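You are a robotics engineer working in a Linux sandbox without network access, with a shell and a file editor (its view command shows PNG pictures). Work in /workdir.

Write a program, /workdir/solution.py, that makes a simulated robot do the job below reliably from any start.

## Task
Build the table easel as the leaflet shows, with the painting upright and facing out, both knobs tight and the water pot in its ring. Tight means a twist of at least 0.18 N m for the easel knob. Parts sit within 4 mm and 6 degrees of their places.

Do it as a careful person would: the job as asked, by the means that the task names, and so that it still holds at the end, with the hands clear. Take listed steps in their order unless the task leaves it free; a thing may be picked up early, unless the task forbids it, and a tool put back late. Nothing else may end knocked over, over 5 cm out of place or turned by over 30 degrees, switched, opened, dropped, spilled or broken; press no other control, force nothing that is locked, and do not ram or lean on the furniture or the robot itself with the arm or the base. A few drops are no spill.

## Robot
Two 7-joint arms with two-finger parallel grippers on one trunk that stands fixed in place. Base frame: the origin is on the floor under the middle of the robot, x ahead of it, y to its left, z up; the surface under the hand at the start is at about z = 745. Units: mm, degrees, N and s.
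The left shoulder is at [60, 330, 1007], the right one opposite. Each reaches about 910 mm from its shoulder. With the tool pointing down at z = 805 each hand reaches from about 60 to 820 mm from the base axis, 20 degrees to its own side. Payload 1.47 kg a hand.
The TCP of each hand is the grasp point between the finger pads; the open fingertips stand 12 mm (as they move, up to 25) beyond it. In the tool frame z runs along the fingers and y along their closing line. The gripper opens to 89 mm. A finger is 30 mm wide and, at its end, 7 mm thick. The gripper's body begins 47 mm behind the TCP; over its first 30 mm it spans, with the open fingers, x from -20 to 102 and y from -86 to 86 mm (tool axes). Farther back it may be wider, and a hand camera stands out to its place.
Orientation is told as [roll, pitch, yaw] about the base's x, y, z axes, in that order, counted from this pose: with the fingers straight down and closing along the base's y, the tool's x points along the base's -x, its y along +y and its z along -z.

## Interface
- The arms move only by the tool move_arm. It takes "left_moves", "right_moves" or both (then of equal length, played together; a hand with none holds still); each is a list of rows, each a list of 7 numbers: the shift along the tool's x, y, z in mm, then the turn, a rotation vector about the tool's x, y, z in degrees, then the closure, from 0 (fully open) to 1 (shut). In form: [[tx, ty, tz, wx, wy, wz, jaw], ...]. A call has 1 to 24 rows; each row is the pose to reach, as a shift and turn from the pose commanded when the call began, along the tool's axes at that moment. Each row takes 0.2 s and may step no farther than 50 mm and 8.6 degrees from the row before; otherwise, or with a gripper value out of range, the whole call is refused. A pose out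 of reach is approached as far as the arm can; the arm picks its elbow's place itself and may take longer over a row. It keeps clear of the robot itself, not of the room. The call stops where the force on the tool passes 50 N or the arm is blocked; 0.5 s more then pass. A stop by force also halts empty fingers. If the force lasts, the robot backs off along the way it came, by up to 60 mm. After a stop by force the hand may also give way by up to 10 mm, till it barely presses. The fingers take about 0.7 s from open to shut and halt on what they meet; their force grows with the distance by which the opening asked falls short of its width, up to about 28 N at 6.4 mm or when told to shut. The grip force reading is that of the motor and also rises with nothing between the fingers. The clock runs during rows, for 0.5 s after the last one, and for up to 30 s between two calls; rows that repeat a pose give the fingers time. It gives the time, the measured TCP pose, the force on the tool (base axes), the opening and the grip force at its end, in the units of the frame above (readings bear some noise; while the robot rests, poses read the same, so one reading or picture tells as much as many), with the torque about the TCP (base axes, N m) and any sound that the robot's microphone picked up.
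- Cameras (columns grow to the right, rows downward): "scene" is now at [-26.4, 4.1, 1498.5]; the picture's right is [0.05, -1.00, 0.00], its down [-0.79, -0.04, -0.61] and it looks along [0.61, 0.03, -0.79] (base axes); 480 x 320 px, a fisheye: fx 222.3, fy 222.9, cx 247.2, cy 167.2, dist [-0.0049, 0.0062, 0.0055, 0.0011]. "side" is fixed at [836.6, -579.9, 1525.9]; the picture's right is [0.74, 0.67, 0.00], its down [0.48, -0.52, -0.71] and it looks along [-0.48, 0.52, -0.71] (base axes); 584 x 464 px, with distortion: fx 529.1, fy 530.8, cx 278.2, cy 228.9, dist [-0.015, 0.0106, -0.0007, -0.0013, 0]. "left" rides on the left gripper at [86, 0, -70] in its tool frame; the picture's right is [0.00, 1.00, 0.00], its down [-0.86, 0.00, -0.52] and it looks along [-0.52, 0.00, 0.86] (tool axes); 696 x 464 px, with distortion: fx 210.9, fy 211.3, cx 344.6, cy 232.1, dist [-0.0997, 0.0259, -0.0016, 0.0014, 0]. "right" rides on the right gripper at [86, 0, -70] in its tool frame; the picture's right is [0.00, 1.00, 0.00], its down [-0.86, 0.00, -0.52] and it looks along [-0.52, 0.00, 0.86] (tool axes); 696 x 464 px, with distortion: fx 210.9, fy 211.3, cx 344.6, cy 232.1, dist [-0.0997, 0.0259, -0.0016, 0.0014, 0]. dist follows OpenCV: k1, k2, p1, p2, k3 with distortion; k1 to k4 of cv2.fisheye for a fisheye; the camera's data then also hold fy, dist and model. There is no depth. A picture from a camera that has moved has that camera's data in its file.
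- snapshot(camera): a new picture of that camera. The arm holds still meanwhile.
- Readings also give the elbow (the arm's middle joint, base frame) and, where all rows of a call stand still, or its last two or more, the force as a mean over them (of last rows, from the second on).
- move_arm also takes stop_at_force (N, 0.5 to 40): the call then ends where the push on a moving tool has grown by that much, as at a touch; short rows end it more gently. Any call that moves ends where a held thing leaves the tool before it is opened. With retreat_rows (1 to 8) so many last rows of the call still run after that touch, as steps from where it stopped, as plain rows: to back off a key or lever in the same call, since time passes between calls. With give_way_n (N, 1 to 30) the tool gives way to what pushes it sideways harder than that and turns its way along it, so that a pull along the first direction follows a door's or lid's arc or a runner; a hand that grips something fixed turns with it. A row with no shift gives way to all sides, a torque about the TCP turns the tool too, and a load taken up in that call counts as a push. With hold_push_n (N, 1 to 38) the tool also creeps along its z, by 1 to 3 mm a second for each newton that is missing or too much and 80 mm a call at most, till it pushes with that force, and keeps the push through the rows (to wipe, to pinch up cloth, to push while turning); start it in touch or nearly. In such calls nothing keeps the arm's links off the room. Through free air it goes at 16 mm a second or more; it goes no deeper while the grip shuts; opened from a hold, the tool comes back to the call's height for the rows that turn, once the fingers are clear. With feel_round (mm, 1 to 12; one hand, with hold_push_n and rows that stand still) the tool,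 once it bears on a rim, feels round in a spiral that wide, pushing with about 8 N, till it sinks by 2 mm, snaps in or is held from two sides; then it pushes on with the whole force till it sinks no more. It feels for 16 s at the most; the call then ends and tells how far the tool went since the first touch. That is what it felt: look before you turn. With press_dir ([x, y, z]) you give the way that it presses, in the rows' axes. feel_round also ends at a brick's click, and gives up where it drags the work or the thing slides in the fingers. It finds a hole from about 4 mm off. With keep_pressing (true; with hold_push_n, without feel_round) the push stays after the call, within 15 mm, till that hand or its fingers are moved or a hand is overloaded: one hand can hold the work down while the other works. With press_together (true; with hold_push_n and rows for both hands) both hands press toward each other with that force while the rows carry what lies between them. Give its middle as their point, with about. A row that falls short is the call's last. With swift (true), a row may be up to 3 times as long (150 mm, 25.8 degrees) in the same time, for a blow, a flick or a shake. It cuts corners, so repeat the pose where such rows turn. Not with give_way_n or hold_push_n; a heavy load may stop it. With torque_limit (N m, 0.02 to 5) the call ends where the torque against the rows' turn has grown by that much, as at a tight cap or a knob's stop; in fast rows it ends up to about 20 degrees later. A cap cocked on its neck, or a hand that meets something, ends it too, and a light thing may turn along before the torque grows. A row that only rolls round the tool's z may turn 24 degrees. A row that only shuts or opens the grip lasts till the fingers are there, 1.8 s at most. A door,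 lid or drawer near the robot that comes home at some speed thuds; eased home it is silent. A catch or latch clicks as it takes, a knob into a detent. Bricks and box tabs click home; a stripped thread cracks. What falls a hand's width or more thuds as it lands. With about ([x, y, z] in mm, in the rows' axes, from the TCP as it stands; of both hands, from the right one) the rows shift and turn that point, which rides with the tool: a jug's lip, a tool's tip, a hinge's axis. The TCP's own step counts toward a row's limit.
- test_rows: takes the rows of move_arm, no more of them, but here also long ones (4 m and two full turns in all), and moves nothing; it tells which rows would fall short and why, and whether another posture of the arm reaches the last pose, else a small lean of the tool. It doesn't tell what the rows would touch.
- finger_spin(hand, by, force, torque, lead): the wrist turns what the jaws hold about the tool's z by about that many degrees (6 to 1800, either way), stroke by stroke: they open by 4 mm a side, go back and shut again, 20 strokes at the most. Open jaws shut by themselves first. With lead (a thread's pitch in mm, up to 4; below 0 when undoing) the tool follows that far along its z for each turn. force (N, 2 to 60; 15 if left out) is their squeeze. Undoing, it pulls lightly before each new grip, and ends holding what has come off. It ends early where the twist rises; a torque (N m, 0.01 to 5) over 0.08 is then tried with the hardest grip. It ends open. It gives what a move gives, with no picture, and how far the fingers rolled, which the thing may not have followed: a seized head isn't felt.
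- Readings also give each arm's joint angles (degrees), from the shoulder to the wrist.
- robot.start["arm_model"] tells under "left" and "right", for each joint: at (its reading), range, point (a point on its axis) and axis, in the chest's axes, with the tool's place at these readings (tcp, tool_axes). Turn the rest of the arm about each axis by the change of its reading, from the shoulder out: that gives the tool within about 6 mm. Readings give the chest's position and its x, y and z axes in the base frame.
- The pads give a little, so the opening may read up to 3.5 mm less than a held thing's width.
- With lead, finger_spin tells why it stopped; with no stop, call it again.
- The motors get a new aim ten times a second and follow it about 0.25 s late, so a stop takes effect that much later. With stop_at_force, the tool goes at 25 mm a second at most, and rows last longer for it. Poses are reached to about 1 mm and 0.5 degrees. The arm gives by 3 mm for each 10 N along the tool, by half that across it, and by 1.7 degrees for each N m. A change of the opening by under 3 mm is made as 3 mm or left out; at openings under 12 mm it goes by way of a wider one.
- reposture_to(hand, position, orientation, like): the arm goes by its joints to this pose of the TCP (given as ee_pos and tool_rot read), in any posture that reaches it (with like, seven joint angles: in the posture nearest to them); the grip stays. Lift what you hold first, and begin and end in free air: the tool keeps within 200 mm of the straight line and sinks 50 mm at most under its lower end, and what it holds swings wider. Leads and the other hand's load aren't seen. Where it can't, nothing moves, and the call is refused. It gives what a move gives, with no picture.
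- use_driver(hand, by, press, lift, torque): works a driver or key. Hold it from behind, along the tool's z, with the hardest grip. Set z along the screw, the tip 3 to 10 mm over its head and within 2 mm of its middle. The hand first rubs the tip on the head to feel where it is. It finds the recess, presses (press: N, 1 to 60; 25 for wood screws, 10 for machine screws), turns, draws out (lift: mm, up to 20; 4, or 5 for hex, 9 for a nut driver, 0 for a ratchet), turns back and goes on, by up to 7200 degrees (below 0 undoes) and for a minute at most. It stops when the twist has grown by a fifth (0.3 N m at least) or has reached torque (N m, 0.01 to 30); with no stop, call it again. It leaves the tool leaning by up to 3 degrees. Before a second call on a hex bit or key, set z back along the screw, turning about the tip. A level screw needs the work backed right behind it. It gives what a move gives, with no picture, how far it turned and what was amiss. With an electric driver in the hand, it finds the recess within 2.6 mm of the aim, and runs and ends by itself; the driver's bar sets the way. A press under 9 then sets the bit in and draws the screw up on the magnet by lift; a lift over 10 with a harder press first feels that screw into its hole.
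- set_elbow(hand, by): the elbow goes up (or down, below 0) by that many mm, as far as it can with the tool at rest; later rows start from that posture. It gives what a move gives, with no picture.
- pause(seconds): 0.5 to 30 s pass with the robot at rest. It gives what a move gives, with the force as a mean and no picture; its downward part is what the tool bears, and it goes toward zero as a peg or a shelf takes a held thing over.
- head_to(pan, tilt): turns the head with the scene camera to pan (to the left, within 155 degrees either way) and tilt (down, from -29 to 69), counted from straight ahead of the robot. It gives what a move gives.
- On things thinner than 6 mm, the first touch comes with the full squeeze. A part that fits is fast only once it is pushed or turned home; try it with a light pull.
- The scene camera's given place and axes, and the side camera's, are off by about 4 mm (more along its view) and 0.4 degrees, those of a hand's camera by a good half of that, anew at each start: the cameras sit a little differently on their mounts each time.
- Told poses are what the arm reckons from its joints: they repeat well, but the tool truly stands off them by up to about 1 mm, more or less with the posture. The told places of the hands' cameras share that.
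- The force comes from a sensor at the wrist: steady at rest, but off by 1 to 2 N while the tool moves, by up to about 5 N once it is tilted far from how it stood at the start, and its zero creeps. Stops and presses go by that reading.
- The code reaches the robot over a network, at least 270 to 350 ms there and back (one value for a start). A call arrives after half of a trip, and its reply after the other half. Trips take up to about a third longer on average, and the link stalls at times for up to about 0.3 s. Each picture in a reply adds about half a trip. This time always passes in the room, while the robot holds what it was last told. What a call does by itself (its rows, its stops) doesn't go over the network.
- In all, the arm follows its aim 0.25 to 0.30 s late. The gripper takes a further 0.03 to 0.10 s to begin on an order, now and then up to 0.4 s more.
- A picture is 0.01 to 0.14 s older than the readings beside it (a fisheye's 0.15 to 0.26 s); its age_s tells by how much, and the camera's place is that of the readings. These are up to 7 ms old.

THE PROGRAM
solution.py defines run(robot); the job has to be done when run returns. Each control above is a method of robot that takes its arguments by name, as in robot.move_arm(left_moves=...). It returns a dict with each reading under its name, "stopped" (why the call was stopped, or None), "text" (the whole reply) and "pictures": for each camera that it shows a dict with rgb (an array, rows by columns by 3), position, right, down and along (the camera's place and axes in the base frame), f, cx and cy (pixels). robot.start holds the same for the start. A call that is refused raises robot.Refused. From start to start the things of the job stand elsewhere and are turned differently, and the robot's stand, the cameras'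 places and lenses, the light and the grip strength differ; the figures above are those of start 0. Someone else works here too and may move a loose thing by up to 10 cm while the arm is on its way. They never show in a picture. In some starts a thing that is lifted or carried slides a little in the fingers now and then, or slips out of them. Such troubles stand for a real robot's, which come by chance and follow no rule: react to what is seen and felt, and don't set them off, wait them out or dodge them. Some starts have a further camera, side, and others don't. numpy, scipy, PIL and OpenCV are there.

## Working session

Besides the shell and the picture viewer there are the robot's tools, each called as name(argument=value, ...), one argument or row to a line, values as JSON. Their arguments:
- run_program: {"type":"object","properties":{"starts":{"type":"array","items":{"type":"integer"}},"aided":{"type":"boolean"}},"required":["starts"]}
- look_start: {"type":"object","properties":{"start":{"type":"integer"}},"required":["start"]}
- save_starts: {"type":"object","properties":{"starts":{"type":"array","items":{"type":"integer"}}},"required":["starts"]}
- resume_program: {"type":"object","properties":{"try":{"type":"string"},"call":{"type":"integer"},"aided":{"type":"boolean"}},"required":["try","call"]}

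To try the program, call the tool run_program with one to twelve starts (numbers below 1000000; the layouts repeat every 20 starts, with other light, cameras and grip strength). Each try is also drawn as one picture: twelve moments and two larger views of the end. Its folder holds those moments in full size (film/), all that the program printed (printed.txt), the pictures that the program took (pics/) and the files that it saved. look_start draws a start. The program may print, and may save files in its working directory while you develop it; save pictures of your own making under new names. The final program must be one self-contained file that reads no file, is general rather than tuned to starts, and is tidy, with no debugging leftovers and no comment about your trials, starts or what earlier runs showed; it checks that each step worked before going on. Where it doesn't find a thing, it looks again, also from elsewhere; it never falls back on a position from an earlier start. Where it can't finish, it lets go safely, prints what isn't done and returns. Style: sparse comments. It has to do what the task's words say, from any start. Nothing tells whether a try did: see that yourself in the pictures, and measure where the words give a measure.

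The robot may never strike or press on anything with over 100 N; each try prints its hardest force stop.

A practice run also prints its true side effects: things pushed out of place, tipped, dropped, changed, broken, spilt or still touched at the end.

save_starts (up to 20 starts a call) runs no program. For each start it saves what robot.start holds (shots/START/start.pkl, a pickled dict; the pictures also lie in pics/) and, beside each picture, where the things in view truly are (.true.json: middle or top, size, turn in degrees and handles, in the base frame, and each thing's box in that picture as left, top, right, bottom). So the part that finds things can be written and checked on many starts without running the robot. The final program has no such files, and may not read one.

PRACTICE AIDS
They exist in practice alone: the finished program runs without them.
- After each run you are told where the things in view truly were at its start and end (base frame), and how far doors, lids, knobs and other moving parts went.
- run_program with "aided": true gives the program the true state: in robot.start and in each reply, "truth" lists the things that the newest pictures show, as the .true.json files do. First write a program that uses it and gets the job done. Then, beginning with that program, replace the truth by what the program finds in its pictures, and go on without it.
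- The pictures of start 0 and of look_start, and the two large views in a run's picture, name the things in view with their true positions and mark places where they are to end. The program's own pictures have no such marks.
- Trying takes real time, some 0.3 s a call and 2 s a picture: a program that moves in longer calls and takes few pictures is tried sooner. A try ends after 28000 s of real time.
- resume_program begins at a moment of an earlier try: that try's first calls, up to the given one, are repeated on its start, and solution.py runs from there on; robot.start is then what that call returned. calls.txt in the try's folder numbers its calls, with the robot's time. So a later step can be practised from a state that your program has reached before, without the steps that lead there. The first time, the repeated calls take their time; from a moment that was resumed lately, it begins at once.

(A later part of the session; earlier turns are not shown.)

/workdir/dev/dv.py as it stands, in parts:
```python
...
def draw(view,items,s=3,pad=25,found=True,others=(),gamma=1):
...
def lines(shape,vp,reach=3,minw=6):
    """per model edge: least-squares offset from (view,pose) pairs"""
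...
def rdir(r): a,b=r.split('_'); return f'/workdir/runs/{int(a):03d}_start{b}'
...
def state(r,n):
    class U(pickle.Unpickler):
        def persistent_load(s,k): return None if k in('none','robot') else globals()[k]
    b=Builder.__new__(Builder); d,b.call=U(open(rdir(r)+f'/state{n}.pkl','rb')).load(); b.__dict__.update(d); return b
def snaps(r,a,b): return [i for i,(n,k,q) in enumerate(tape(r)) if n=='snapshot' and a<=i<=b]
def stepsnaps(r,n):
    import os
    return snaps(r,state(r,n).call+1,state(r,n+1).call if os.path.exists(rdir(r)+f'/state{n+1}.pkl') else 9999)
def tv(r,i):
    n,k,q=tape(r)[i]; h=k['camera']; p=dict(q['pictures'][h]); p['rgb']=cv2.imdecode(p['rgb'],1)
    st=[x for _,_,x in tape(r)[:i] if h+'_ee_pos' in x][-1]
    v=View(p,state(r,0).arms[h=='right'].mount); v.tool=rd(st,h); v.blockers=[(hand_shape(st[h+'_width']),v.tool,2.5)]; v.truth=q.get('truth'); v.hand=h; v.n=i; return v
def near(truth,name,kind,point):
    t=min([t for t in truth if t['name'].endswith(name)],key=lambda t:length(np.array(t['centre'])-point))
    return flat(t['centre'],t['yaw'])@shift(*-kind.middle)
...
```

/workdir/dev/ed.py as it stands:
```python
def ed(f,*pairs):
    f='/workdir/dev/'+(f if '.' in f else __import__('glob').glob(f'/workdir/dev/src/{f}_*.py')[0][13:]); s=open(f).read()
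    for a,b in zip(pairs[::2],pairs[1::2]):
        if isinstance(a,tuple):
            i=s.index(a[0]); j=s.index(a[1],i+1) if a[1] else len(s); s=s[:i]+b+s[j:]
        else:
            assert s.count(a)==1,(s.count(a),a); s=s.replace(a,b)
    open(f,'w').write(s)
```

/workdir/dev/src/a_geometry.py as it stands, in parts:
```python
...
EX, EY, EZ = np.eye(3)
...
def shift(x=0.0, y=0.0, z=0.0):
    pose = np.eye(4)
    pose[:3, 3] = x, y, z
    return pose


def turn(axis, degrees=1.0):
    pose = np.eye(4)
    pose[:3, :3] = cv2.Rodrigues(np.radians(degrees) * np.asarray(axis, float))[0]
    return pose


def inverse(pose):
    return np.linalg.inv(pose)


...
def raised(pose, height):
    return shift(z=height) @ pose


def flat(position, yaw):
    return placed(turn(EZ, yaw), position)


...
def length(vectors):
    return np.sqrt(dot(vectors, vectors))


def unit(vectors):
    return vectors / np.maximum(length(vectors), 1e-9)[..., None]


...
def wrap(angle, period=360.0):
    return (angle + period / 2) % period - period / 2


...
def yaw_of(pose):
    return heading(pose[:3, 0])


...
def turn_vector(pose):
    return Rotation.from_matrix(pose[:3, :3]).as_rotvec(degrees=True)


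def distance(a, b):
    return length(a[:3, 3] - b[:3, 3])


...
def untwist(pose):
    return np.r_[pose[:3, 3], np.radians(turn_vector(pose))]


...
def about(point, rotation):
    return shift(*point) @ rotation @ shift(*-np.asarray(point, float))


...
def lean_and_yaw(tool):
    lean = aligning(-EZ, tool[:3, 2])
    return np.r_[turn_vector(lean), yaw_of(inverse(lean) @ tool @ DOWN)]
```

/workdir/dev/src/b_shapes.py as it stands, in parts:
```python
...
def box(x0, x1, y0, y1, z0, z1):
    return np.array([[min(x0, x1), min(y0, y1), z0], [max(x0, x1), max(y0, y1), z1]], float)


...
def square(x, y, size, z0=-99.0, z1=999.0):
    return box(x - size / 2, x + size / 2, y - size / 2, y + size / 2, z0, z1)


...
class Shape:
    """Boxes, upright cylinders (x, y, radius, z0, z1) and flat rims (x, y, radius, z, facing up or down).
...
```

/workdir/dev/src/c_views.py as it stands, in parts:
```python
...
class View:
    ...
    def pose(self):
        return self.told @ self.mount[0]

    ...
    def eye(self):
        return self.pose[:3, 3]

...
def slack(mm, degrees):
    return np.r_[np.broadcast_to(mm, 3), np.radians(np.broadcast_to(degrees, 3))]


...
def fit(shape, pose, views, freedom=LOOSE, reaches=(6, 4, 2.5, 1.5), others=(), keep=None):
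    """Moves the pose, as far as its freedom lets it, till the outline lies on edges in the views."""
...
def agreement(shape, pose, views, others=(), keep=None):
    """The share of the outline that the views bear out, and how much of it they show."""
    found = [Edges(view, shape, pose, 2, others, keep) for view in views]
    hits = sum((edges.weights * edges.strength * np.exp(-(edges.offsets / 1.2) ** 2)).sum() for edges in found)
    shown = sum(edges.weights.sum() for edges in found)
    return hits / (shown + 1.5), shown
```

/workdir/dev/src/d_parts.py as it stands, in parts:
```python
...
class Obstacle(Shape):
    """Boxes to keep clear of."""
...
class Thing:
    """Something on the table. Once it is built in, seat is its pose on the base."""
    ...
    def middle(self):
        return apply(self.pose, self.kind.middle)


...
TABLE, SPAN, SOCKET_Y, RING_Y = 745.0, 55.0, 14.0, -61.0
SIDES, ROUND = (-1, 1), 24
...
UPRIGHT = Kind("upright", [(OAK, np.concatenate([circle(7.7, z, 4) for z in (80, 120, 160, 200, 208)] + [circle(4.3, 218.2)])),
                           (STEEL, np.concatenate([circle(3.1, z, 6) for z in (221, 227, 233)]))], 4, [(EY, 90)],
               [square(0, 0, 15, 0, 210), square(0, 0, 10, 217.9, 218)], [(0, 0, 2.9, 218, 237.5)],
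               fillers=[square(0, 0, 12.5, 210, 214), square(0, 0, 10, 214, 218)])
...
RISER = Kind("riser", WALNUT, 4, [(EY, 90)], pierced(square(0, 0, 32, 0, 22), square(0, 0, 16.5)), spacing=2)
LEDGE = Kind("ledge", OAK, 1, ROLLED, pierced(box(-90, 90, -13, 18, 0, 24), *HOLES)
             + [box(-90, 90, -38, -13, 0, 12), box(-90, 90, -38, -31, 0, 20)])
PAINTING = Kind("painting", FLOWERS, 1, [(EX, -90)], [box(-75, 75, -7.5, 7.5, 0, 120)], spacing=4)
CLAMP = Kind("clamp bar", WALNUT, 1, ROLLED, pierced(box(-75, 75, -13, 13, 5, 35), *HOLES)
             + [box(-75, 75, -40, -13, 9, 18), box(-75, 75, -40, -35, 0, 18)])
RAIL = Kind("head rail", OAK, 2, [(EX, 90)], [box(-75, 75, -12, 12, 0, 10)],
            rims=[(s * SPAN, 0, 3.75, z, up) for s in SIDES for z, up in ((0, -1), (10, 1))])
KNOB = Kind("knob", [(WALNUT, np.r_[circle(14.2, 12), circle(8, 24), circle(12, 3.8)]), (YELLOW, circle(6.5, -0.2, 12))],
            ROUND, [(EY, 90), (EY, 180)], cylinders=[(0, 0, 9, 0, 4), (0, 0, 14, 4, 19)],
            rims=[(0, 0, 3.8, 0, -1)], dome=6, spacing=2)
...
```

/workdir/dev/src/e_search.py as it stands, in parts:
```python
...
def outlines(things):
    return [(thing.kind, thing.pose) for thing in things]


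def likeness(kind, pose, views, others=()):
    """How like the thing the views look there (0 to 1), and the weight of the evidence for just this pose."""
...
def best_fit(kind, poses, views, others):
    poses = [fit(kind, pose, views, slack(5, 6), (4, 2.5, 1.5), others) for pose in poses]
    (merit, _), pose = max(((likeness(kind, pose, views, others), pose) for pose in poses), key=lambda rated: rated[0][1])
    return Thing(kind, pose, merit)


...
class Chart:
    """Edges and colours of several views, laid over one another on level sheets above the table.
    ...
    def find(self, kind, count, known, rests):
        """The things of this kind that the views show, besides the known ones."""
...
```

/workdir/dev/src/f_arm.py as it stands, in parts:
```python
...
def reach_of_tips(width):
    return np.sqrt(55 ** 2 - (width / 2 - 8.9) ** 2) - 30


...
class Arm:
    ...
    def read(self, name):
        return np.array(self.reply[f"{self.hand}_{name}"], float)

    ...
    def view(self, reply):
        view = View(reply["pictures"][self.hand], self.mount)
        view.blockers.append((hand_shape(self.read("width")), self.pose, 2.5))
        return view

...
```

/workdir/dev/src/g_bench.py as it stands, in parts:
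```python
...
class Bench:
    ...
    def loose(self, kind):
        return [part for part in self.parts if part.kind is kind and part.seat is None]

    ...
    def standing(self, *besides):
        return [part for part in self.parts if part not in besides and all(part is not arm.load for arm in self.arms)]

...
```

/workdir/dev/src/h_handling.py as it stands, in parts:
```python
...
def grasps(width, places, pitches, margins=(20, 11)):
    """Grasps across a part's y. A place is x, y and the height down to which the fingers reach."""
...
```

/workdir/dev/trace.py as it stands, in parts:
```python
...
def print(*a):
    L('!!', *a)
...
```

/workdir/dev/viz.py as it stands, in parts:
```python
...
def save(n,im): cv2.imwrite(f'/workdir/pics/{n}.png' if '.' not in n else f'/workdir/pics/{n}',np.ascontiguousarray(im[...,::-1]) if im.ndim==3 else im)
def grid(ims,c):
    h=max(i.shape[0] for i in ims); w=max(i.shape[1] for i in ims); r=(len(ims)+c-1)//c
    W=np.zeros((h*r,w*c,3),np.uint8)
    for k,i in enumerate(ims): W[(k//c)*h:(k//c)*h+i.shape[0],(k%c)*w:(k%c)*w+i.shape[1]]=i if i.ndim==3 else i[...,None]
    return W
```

```bash
cd /workdir/dev; cat > p1.py <<'E'
from ed import ed
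ed('e', ('def best_fit','def grades'), '''def best_fit(kind, poses, views, others, freedom=slack(5, 6)):
    poses = [fit(kind, pose, views, freedom, (4, 2.5, 1.5), others) for pose in poses]
    rated = np.array([likeness(kind, pose, views, others) for pose in poses])
    best = rated[:, 1].argmax()
    return Thing(kind, poses[best], rated[best, 0])


def polish(thing, views, others):
    """Fits from the thing's pose and from a little beside it, till that leads nowhere else."""
    kind, nudges = thing.kind, [np.eye(4)]
    for axis, side in itertools.product(np.eye(3), SIDES):
        lever = length(np.cross(kind.points - kind.middle, axis)).max()
        nudges += [shift(*8 * side * axis), about(kind.middle, turn(axis, side * min(400 / lever, 28)))]
    sight = unit(thing.middle - np.mean([view.eye for view in views], axis=0))
    leaps = [shift(*depth * sight) for depth in (0, -20, -10, 10, 20)] + [about(thing.middle, turn(EZ, 180 / kind.fold))]
    thing = best_fit(kind, [leap @ thing.pose for leap in leaps], views, others)
    for _ in range(4):
        before, thing = thing, best_fit(kind, [thing.pose @ nudge for nudge in nudges], views, others)
        if thing.merit < before.merit + 0.01:
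            break
    return thing


''')
ed('d', 'STUD = Shape([square(0, 0, 15, 203, 210)], [(0, 0, 2.9, 218, 237.5)],', 'STUD = Shape([square(0, 0, 15, 203, 210)], [(0, 0, 2.9, 218, 236.8)],')
E
python3 p1.py; cat > t9.py <<'E'
from dv import *
import os
rng=np.random.default_rng(0); t0=time.time()
for r in ('15_1','15_3','15_8','15_16'):
    for n in range(2):
        if not os.path.exists(rdir(r)+f'/state{n}.pkl'): continue
        b=state(r,n); s=stepsnaps(r,n); vs=[tv(r,i) for i in s[:2]]; h=tv(r,s[2])
        t=min(b.loose(UPRIGHT),key=lambda t:length(t.middle[:2]-h.tool[:2,3])); oth=outlines(b.standing(t)); T=near(vs[0].truth,'upright',UPRIGHT,t.middle)
        for k in range(7):
            u=polish(t if k==0 else Thing(UPRIGHT,T@flat(rng.normal(0,[5,5,8]),rng.uniform(0,90))),vs,oth); print('%.0f,%.0f,%.2f'%(distance(u.pose,T),wrap(yaw_of(u.pose)-yaw_of(T),90),u.merit),end='  ')
        ch=Chart(vs,t.middle[:2]-130,t.middle[:2]+130,TABLE); ch.top[:]=1
        for u in ch.find(UPRIGHT,1,b.standing(t),UPRIGHT.rests):
            u=polish(u,vs,oth); print('CH %.0f,%.0f,%.2f'%(distance(u.pose,T),wrap(yaw_of(u.pose)-yaw_of(T),90),u.merit),end='  ')
        print()
print(time.time()-t0)
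E
python3 t9.py
```

```text
2,-0,0.57  2,-0,0.57  2,-0,0.57  11,32,0.31  2,-0,0.57  2,-0,0.57  2,-0,0.57  CH 2,-0,0.57  
1,0,0.60  1,0,0.60  1,0,0.60  1,0,0.60  1,0,0.60  1,0,0.61  1,0,0.60  CH 1,0,0.60  
1,-0,0.48  1,-0,0.48  1,-0,0.48  1,-0,0.48  17,-36,0.20  1,-0,0.48  15,-35,0.19  CH 1,-0,0.48  
1,0,0.49  1,1,0.47  1,1,0.47  1,1,0.47  20,5,0.26  1,1,0.47  1,1,0.47  CH 1,1,0.47  
1,-1,0.49  1,-1,0.50  1,-1,0.49  3,-1,0.46  16,-1,0.24  3,-1,0.47  11,-1,0.37  CH 3,-1,0.46  
1,-0,0.58  12,-39,0.27  1,-0,0.58  1,-0,0.58  19,-12,0.31  1,0,0.58  1,-0,0.60  CH 1,-0,0.60  
2,-0,0.44  2,-0,0.43  2,-0,0.43  2,-0,0.45  2,-0,0.45  9,-4,0.23  9,0,0.31  CH 2,0,0.45  
98.59190845489502
```

```bash
cd /workdir/dev; cat > t10.py <<'E'
from dv import *
import os
NM=['upright']*2+['block']*2+['ledge','painting','bar','rail','knob','knob']; KD=[UPRIGHT]*2+[RISER]*2+[LEDGE,PAINTING,CLAMP,RAIL,KNOB,KNOB]
ims=[]
for n in (0,2,4,5,6,7,8):
  for r in ('15_8',):
        s=stepsnaps(r,n); k=KD[n]; held=s[3:5] if n in(0,1,5) else s[3:7]
        v=tv(r,held[-1]); T=near(v.truth,NM[n],k,v.tool[:3,3]); im=draw(v,[(k,T)],330,30); ims.append(im)
save('ov',grid(ims,4))
E
python3 t10.py
```

```text
(no output)
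```

View /workdir/pics/ov.png

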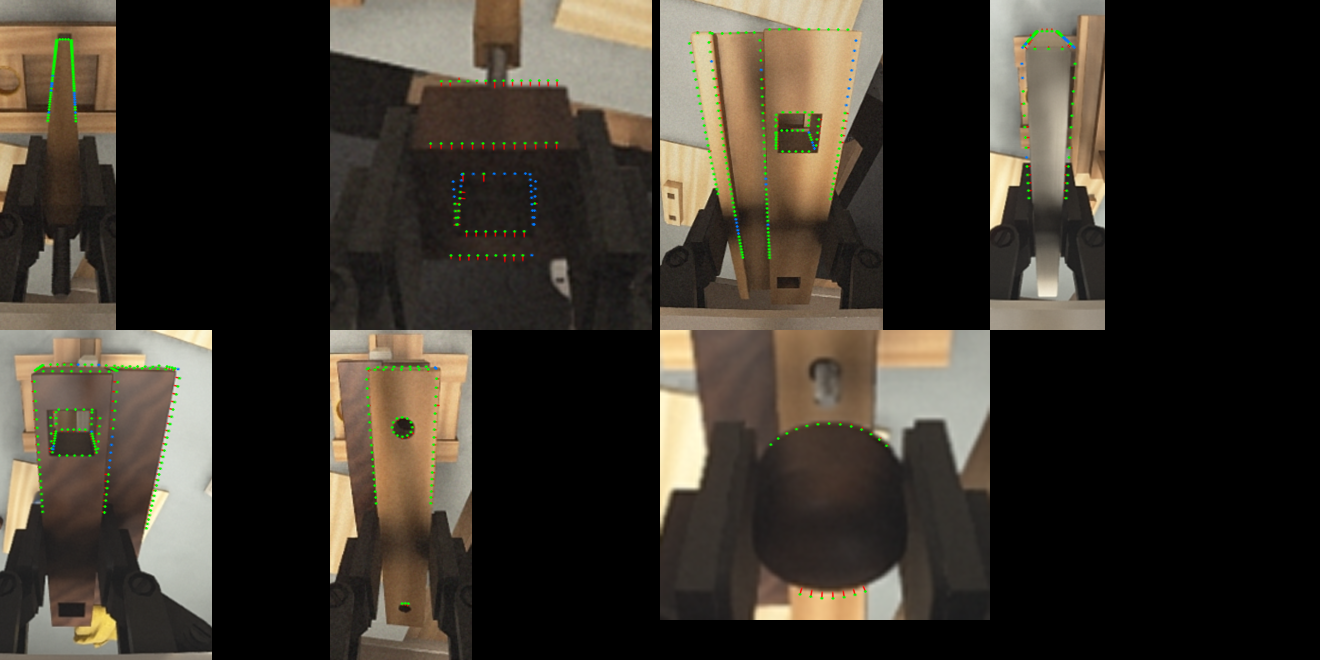

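```bash
cd /workdir/dev; cat > p1.py <<'E'
from ed import ed
ed('f', '''    tip, half = reach_of_tips(width), width / 2
    return Obstacle([box(-16, 16, s * half, s * (half + 14), tip - 40, tip) for s in SIDES]
                    + [box(-14, 14, s * (half - 6), s * (half + 46), -70, tip - 38) for s in SIDES]''',
'''    tip, half = reach_of_tips(width), width / 2
    return Obstacle([box(-16, 16, s * half, s * (half + 14), tip - 40, tip) for s in SIDES]
                    + [box(-14, 14, s * 0.85 * half, s * (half + 46), -70, tip - 38) for s in SIDES]''')
E
python3 p1.py; cat > t10.py <<'E'
from dv import *
import os
np.set_printoptions(precision=1)
NM=['upright']*2+['block']*2+['ledge','painting','bar','rail','knob','knob']; KD=[UPRIGHT]*2+[RISER]*2+[LEDGE,PAINTING,CLAMP,RAIL,KNOB,KNOB]
ims=[]
def sit(k,v,hold,wide):
    oth=[(v.blockers[0][0],v.tool)]; bl=v.blockers; v.blockers=[]
    p=v.tool@hold; fr=slack([3,.3,3],[.3,2,.3])
    starts=[p]+([fit(k,raised(p,-d),[v],slack([5,.3,5],[.3,4,.3]),(12,7),oth) for d in (0,6,12)] if wide else [])
    t=best_fit(k,starts,[v],oth,fr); e=likeness(k,t.pose,[v],oth)[1]; e0=likeness(k,p,[v],oth)[1]; v.blockers=bl
    return inverse(v.tool)@t.pose,e,e0
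def dd(k,a,b): 
    return np.r_[(b-a)[[0,2],3],turn_vector(inverse(a)@b)[1]]
for n in (0,2,4,5,6,7,8):
  for r in ('15_1','15_3','15_8'):
        if not os.path.exists(rdir(r)+f'/state{n}.pkl'): continue
        s=stepsnaps(r,n); k=KD[n]; vs=[tv(r,i) for i in (s[3:5] if n in(0,1,5) else s[3:7])]
        T=near(vs[0].truth,NM[n],k,vs[0].tool[:3,3]); h0=inverse(vs[0].tool)@T
        if k.fold>2: h0=inverse(vs[0].tool)@flat(T[:3,3],lean_and_yaw(vs[0].tool)[3])
        h1,e,_=sit(k,vs[0],h0,0); print(k.name[:5],'bias',dd(k,h0,h1),end=' ')
        for v in vs[1:]:
            h,e,e0=sit(k,v,h1,1); print(dd(k,h1,h),'%.0f/%.0f'%(e,e0),end=' ')
        print('|',end='')
        for sl in (shift(z=-5),shift(3,0,0)):
            h,e,e0=sit(k,vs[-1],sl@h1,1); print(dd(k,h1,h),'%.0f/%.0f'%(e,e0),end=' ')
        print()
E
python3 t10.py | sed 's/  */ /g; s/\[ /[/g'
```

```text
uprig bias [-2.1 0.9 -0.3] [5.3 1. 1.7] 26/15 |[0.3 -1.7 -0.6] 23/10 [5.3 0.9 1.7] 26/13 
uprig bias [-0.8 0.7 -0.2] [8.2 3.7 3.2] 18/7 |[8.2 3.8 3.3] 18/6 [8.3 3.5 3.2] 18/-1 
uprig bias [0.1 -0.1 -0.2] [-0.4 -0.1 0. ] 32/20 |[-0.4 0. 0. ] 32/23 [5.8 2.5 2.6] 30/11 
riser bias [-1.3 1.3 -0.4] [-1.6 -0.1 0.7] 18/-19 [-2.2 1.3 0.3] 13/-4 [-1.5 0.1 0.1] 14/-18 |[-1.5 0.1 0.1] 14/-22 [-1.4 0.1 0.3] 15/-13 
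riser bias [-1.8 0.9 0.7] [-0.8 0. 0.5] 16/-6 [-0.2 -0.3 0.5] 20/8 [-0.1 -0.2 0.5] 17/9 |[-0.1 -0.2 0.5] 17/-17 [-0.1 -0.2 0.5] 17/-25 
riser bias [-1.8 -0.3 -0.3] [0.6 0.5 0.2] 20/-9 [1.1 -1.1 0.4] 18/15 [0.3 -0.1 0.1] 17/15 |[0.3 -0.1 0.1] 17/-18 [0.4 -0.1 0.1] 17/-18 
ledge bias [-0.2 -0.2 -0.1] [-0.4 0.2 0.1] 85/41 [-0.6 -0.1 0.4] 86/41 [-0.6 0.3 0.3] 91/60 |[-0.5 0.3 0.2] 90/-26 [-0.5 0.3 0.2] 89/46 
ledge bias [-0.6 -0.2 -0.4] [-0.2 -0.1 0.2] 59/6 [-0.2 0.5 0.6] 63/40 [0.1 0.3 0.2] 63/42 |[0.1 0.3 0.2] 63/-30 [0.1 0.3 0.2] 63/26 
ledge bias [-0.7 -1. 0.1] [0.2 -0.1 -0.1] 73/-28 [0.4 0.1 0.3] 75/-42 [-0.2 0.2 0.2] 74/-31 |[-0.2 0.2 0.2] 74/-47 [-0.2 0.2 0.2] 74/-53 
paint bias [-1.7 0.6 -1. ] [-0.3 11.8 1.2] 15/-3 |[-0.2 11.9 1.3] 15/-20 [-0.2 11.9 1.3] 15/-5 
paint bias [0.1 0.9 -0.2] [-0.6 13.2 0.7] 9/3 |[-0.6 13.2 0.7] 9/-12 [-0.6 13.2 0.7] 9/-4 
paint bias [-0.8 -0.2 0.3] [0.8 17.6 0.5] 7/-16 |[1.2 10.5 0.3] 1/-14 [1.1 10.6 0.2] -5/-19 
clamp bias [0.2 0.1 -0.1] [-0.2 0.8 0.2] 65/6 [-0.1 0.3 0.3] 55/22 [-0.2 0. 0.4] 59/32 |[-0.3 0.1 0.3] 59/-15 [-0.2 0. 0.4] 60/6 
clamp bias [0.1 0.7 -0.4] [-0.1 0.1 -0.1] 65/50 [-0.2 -1.2 -0. ] 58/21 [1. -1. -0.] 63/31 |[1. -1.2 0. ] 64/-23 [1. -1.1 0. ] 63/17 
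clamp bias [-0. 0.7 -0.2] [-2. 0.5 0.1] 55/-34 [-1.1 0.6 0.1] 61/8 [-1.3 0.3 0.1] 63/-12 |[-1.3 0.3 0.1] 63/-10 [-0.8 0. 0. ] 55/-15 
head bias [-0.6 -1.2 -0.1] [-0.8 0.3 0.4] 39/30 [-0.6 0.9 0.4] 44/24 [0.7 -0.1 0. ] 38/4 |[0.6 0.1 0.1] 37/-2 [0.7 0. 0.1] 37/-8 
head bias [-0.6 -0.3 -0.1] [-1.1 0.5 0.6] 40/20 [-0.6 0.6 0.6] 36/-11 [-0.6 -0.2 0.6] 38/-5 |[-0.6 -0.2 0.6] 38/-10 [3. -1.5 1.2] 26/-14 
head bias [-0.5 0.7 -0.8] [0.3 -0.2 0.1] 21/-25 [0.3 -0.3 -0.2] 31/-28 [0.4 -1. 0.1] 24/-28 |[0.9 -2.3 0.8] 26/-19 [0.7 -1. -0.3] 24/-32 
knob bias [-1.1 0.5 0.2] [1.1 0.8 -0.2] 22/-3 [-0.2 0.8 -0.9] 22/9 [-0.9 0.5 -1.9] 19/12 |[-1. 0.6 -2.2] 20/-12 [-0.8 0.5 -1.7] 19/-5 
knob bias [-0.6 1. 0.6] [-2.1 2.5 -1.8] 32/21 [-0.6 1.5 0.1] 33/15 [-0.7 1.7 -0.1] 32/15 |[-1.1 2. -1. ] 31/-4 [-0.4 1.5 0.3] 31/10 
```

```bash
cd /workdir/dev; python3 - <<'E'
s=open('t10.py').read()
s=s.replace("        T=near(","        for v in vs[1:]: v.tool=v.pose@inverse(vs[0].pose)@vs[0].tool\n        T=near(")
s=s.replace("e=likeness(k,t.pose,[v],oth)[1]; e0=likeness(k,p,[v],oth)[1]","e=100*agreement(k,t.pose,[v],oth)[0]; e0=100*agreement(k,p,[v],oth)[0]")
s=s.replace("print(k.name[:5],'bias',dd(k,h0,h1),end=' ')","print(k.name[:5],'%.0f'%e,end=' ')")
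open('t10.py','w').write(s)
E
python3 t10.py | sed 's/  */ /g; s/\[ /[/g'
```

```text
uprig 62 [5.2 1.4 1.9] 50/53 |[0. -0.6 -0.2] 53/44 [5.3 0.8 1.6] 54/39 
uprig 54 [7.5 3.1 3.1] 43/36 |[7.6 2.6 3. ] 42/33 [7.6 2.6 3. ] 42/28 
uprig 58 [-0.1 -0.1 -0. ] 61/60 |[0. -0.6 -0.2] 60/49 [0.2 -0.2 -0. ] 60/45 
riser 69 [0.3 -0.2 1. ] 64/62 [0. 0. 0.4] 56/55 [0. 0. 0.3] 59/57 |[0. 0. 0.3] 59/6 [0. 0. 0.3] 59/9 
riser 72 [-0.1 0.2 0.3] 63/63 [-0.1 0.3 0.4] 69/67 [-0.3 0.4 0.3] 64/62 |[-0.3 0.4 0.3] 64/17 [-0.1 0.3 0.4] 64/6 
riser 60 [0.6 -0.5 0.2] 64/62 [1. -0.8 0.4] 64/60 [0.5 -0.5 0.1] 61/60 |[0.6 -0.6 0.1] 62/7 [0.7 -0.6 0.2] 61/13 
ledge 72 [-0.1 -0.1 0.1] 76/75 [-0.3 -0. 0.4] 77/74 [-0.1 -0.1 0.2] 78/78 |[-0. -0.1 0.1] 78/23 [-0. -0.1 0.1] 78/60 
ledge 60 [0. -0.1 0. ] 67/64 [-0.3 0. 0.3] 68/63 [-0.1 -0. 0.1] 68/66 |[-0.1 0. 0.1] 68/21 [-0.1 0. 0.1] 68/56 
ledge 74 [-0.1 -0. -0.2] 72/70 [0. -0.1 0. ] 72/72 [0.1 -0.1 0. ] 72/72 |[0.1 -0.2 0. ] 72/24 [0.1 -0.2 0. ] 72/57 
paint 45 [0.1 12. 1.2] 73/48 |[-0.3 11.6 1. ] 73/18 [0.1 12. 1.3] 73/41 
paint 42 [-0.8 14. 0.9] 71/49 |[-0.8 13.8 0.8] 71/28 [-0.8 14. 0.9] 71/35 
paint 53 [-0.7 17.1 0.5] 55/30 |[-0.4 11.1 0.2] 47/14 [-0.4 9. -1.5] 50/21 
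clamp 72 [-0.2 0.4 0.2] 76/73 [-0.2 0.4 0.2] 72/70 [-0.2 0.4 0.3] 74/71 |[-0.2 0.4 0.3] 73/24 [-0.2 0.4 0.3] 73/52 
clamp 76 [-0.1 0.2 -0.1] 77/76 [-0. 0.1 -0. ] 74/73 [-0. 0. 0.1] 76/75 |[-0.1 0.1 -0. ] 76/22 [-0.1 0.1 -0. ] 76/54 
clamp 68 [-0.1 0.2 0. ] 75/73 [-0.2 0.3 0.1] 74/72 [-0.1 0.2 0. ] 76/74 |[-0.1 0.1 -0.2] 76/26 [-0.1 0.2 0.1] 76/54 
head 77 [-0.3 0.4 0.3] 81/80 [-0.4 0.6 0.3] 84/81 [-0.3 0.4 0.2] 83/82 |[-0.1 0.1 0. ] 83/17 [2.5 -0. 1.4] 72/61 
head 68 [-0.6 0.4 0.5] 74/67 [-0.4 0.2 0.4] 70/63 [-0.3 0. 0.3] 72/68 |[-0.3 0.1 0.4] 72/13 [3.3 -1.3 1. ] 60/42 
head 44 [-0.2 -0.4 -0. ] 55/50 [1. -2.8 1.4] 63/51 [0.7 -2.4 1.3] 61/49 |[0.6 -2.3 1.2] 60/20 [1.3 -3.1 1.6] 63/40 
knob 72 [-0.8 0.5 -1.4] 88/79 [-0.7 0.6 -0.8] 92/79 [-0.9 0.7 -1.8] 78/64 |[-1. 0.7 -1.9] 78/4 [-0.9 0.6 -1.6] 78/5 
knob 63 [-1.6 1.7 -0.8] 90/67 [-1.8 1.9 -1.2] 91/66 [-1.6 1.9 0.1] 86/67 |[-1.7 1.8 -1.1] 88/3 [-1.6 1.8 -0.8] 88/15 
```

```bash
cd /workdir/dev; cat > p1.py <<'E'
from ed import ed
ed('d', '[box(-75, 75, -7.5, 7.5, 0, 120)]', '[box(-75, 75, -6.5, 6.5, 0, 120)]')
ed('h', 'PAINTING: grasps(15,','PAINTING: grasps(13,', '(0, 0, 175)','(0, 0, 180)')
E
python3 p1.py; python3 t10.py | sed 's/  */ /g; s/\[ /[/g' | grep paint; cat > t11.py <<'E'
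from dv import *
vp=[]
for r in ('15_1','15_3','15_8'):
    s=stepsnaps(r,5); vs=[tv(r,i) for i in s[:3]]; T=near(vs[0].truth,'painting',PAINTING,vs[0].tool[:3,3]); p=fit(PAINTING,T,vs,slack(3,3)); print(untwist(inverse(T)@p)[:3],likeness(PAINTING,p,vs)); vp+=[(v,p) for v in vs]
lines(PAINTING,vp)
save('ov',grid([draw(v,[(PAINTING,p)],400,20) for v,p in vp[:3]]+[tv('15_1',stepsnaps('15_1',n)[-1]).rgb[:330,150:550] for n in (0,2,4,5,6,7)],3))
E
python3 t11.py
```

```text
paint 68 [0.8 0.3 0.5] 77/75 |[1.1 0.5 0.6] 76/36 [1.2 0.5 0.7] 76/53 
paint 71 [0.8 0.8 0.7] 75/69 |[0.8 0.8 0.7] 75/30 [0.8 0.8 0.7] 75/53 
paint 50 [-1.3 14.9 -0. ] 66/33 |[-0.8 9.2 -0. ] 51/16 [-3.7 5.7 -3. ] 58/24 
[-0.16 -1.24  1.27] (np.float64(0.28258323580912514), np.float64(75.9488063495151))
[ 0.89  1.39 -1.32] (np.float64(0.2803507281690807), np.float64(75.47116377808123))
[ 0.52 -0.54 -0.85] (np.float64(0.26985537605414894), np.float64(72.69909621697758))
x [None, -6.5, 0.0] -> [None, -6.3, -0.1] n 78 res 0.16
x [None, -6.5, 120.0] -> [None, -7.3, 117.9] n 158 res 0.3
x [None, 6.5, 0.0] -> [None, 5.7, 0.8] n 44 res 0.33
x [None, 6.5, 120.0] -> [None, 7.1, 118.5] n 172 res 0.26
y [-75.0, None, 120.0] -> [-75.0, None, 119.7] n 7 res 0.18
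y [75.0, None, 120.0] -> [73.7, None, 120.5] n 7 res 0.45
z [-75.0, -6.5, None] -> [-74.6, -7.0, None] n 24 res 0.34
z [-75.0, 6.5, None] -> [-76.5, 5.7, None] n 4 res 0.7
z [75.0, -6.5, None] -> [75.2, -6.8, None] n 34 res 0.11
z [75.0, 6.5, None] -> [74.7, 6.9, None] n 31 res 0.16
```

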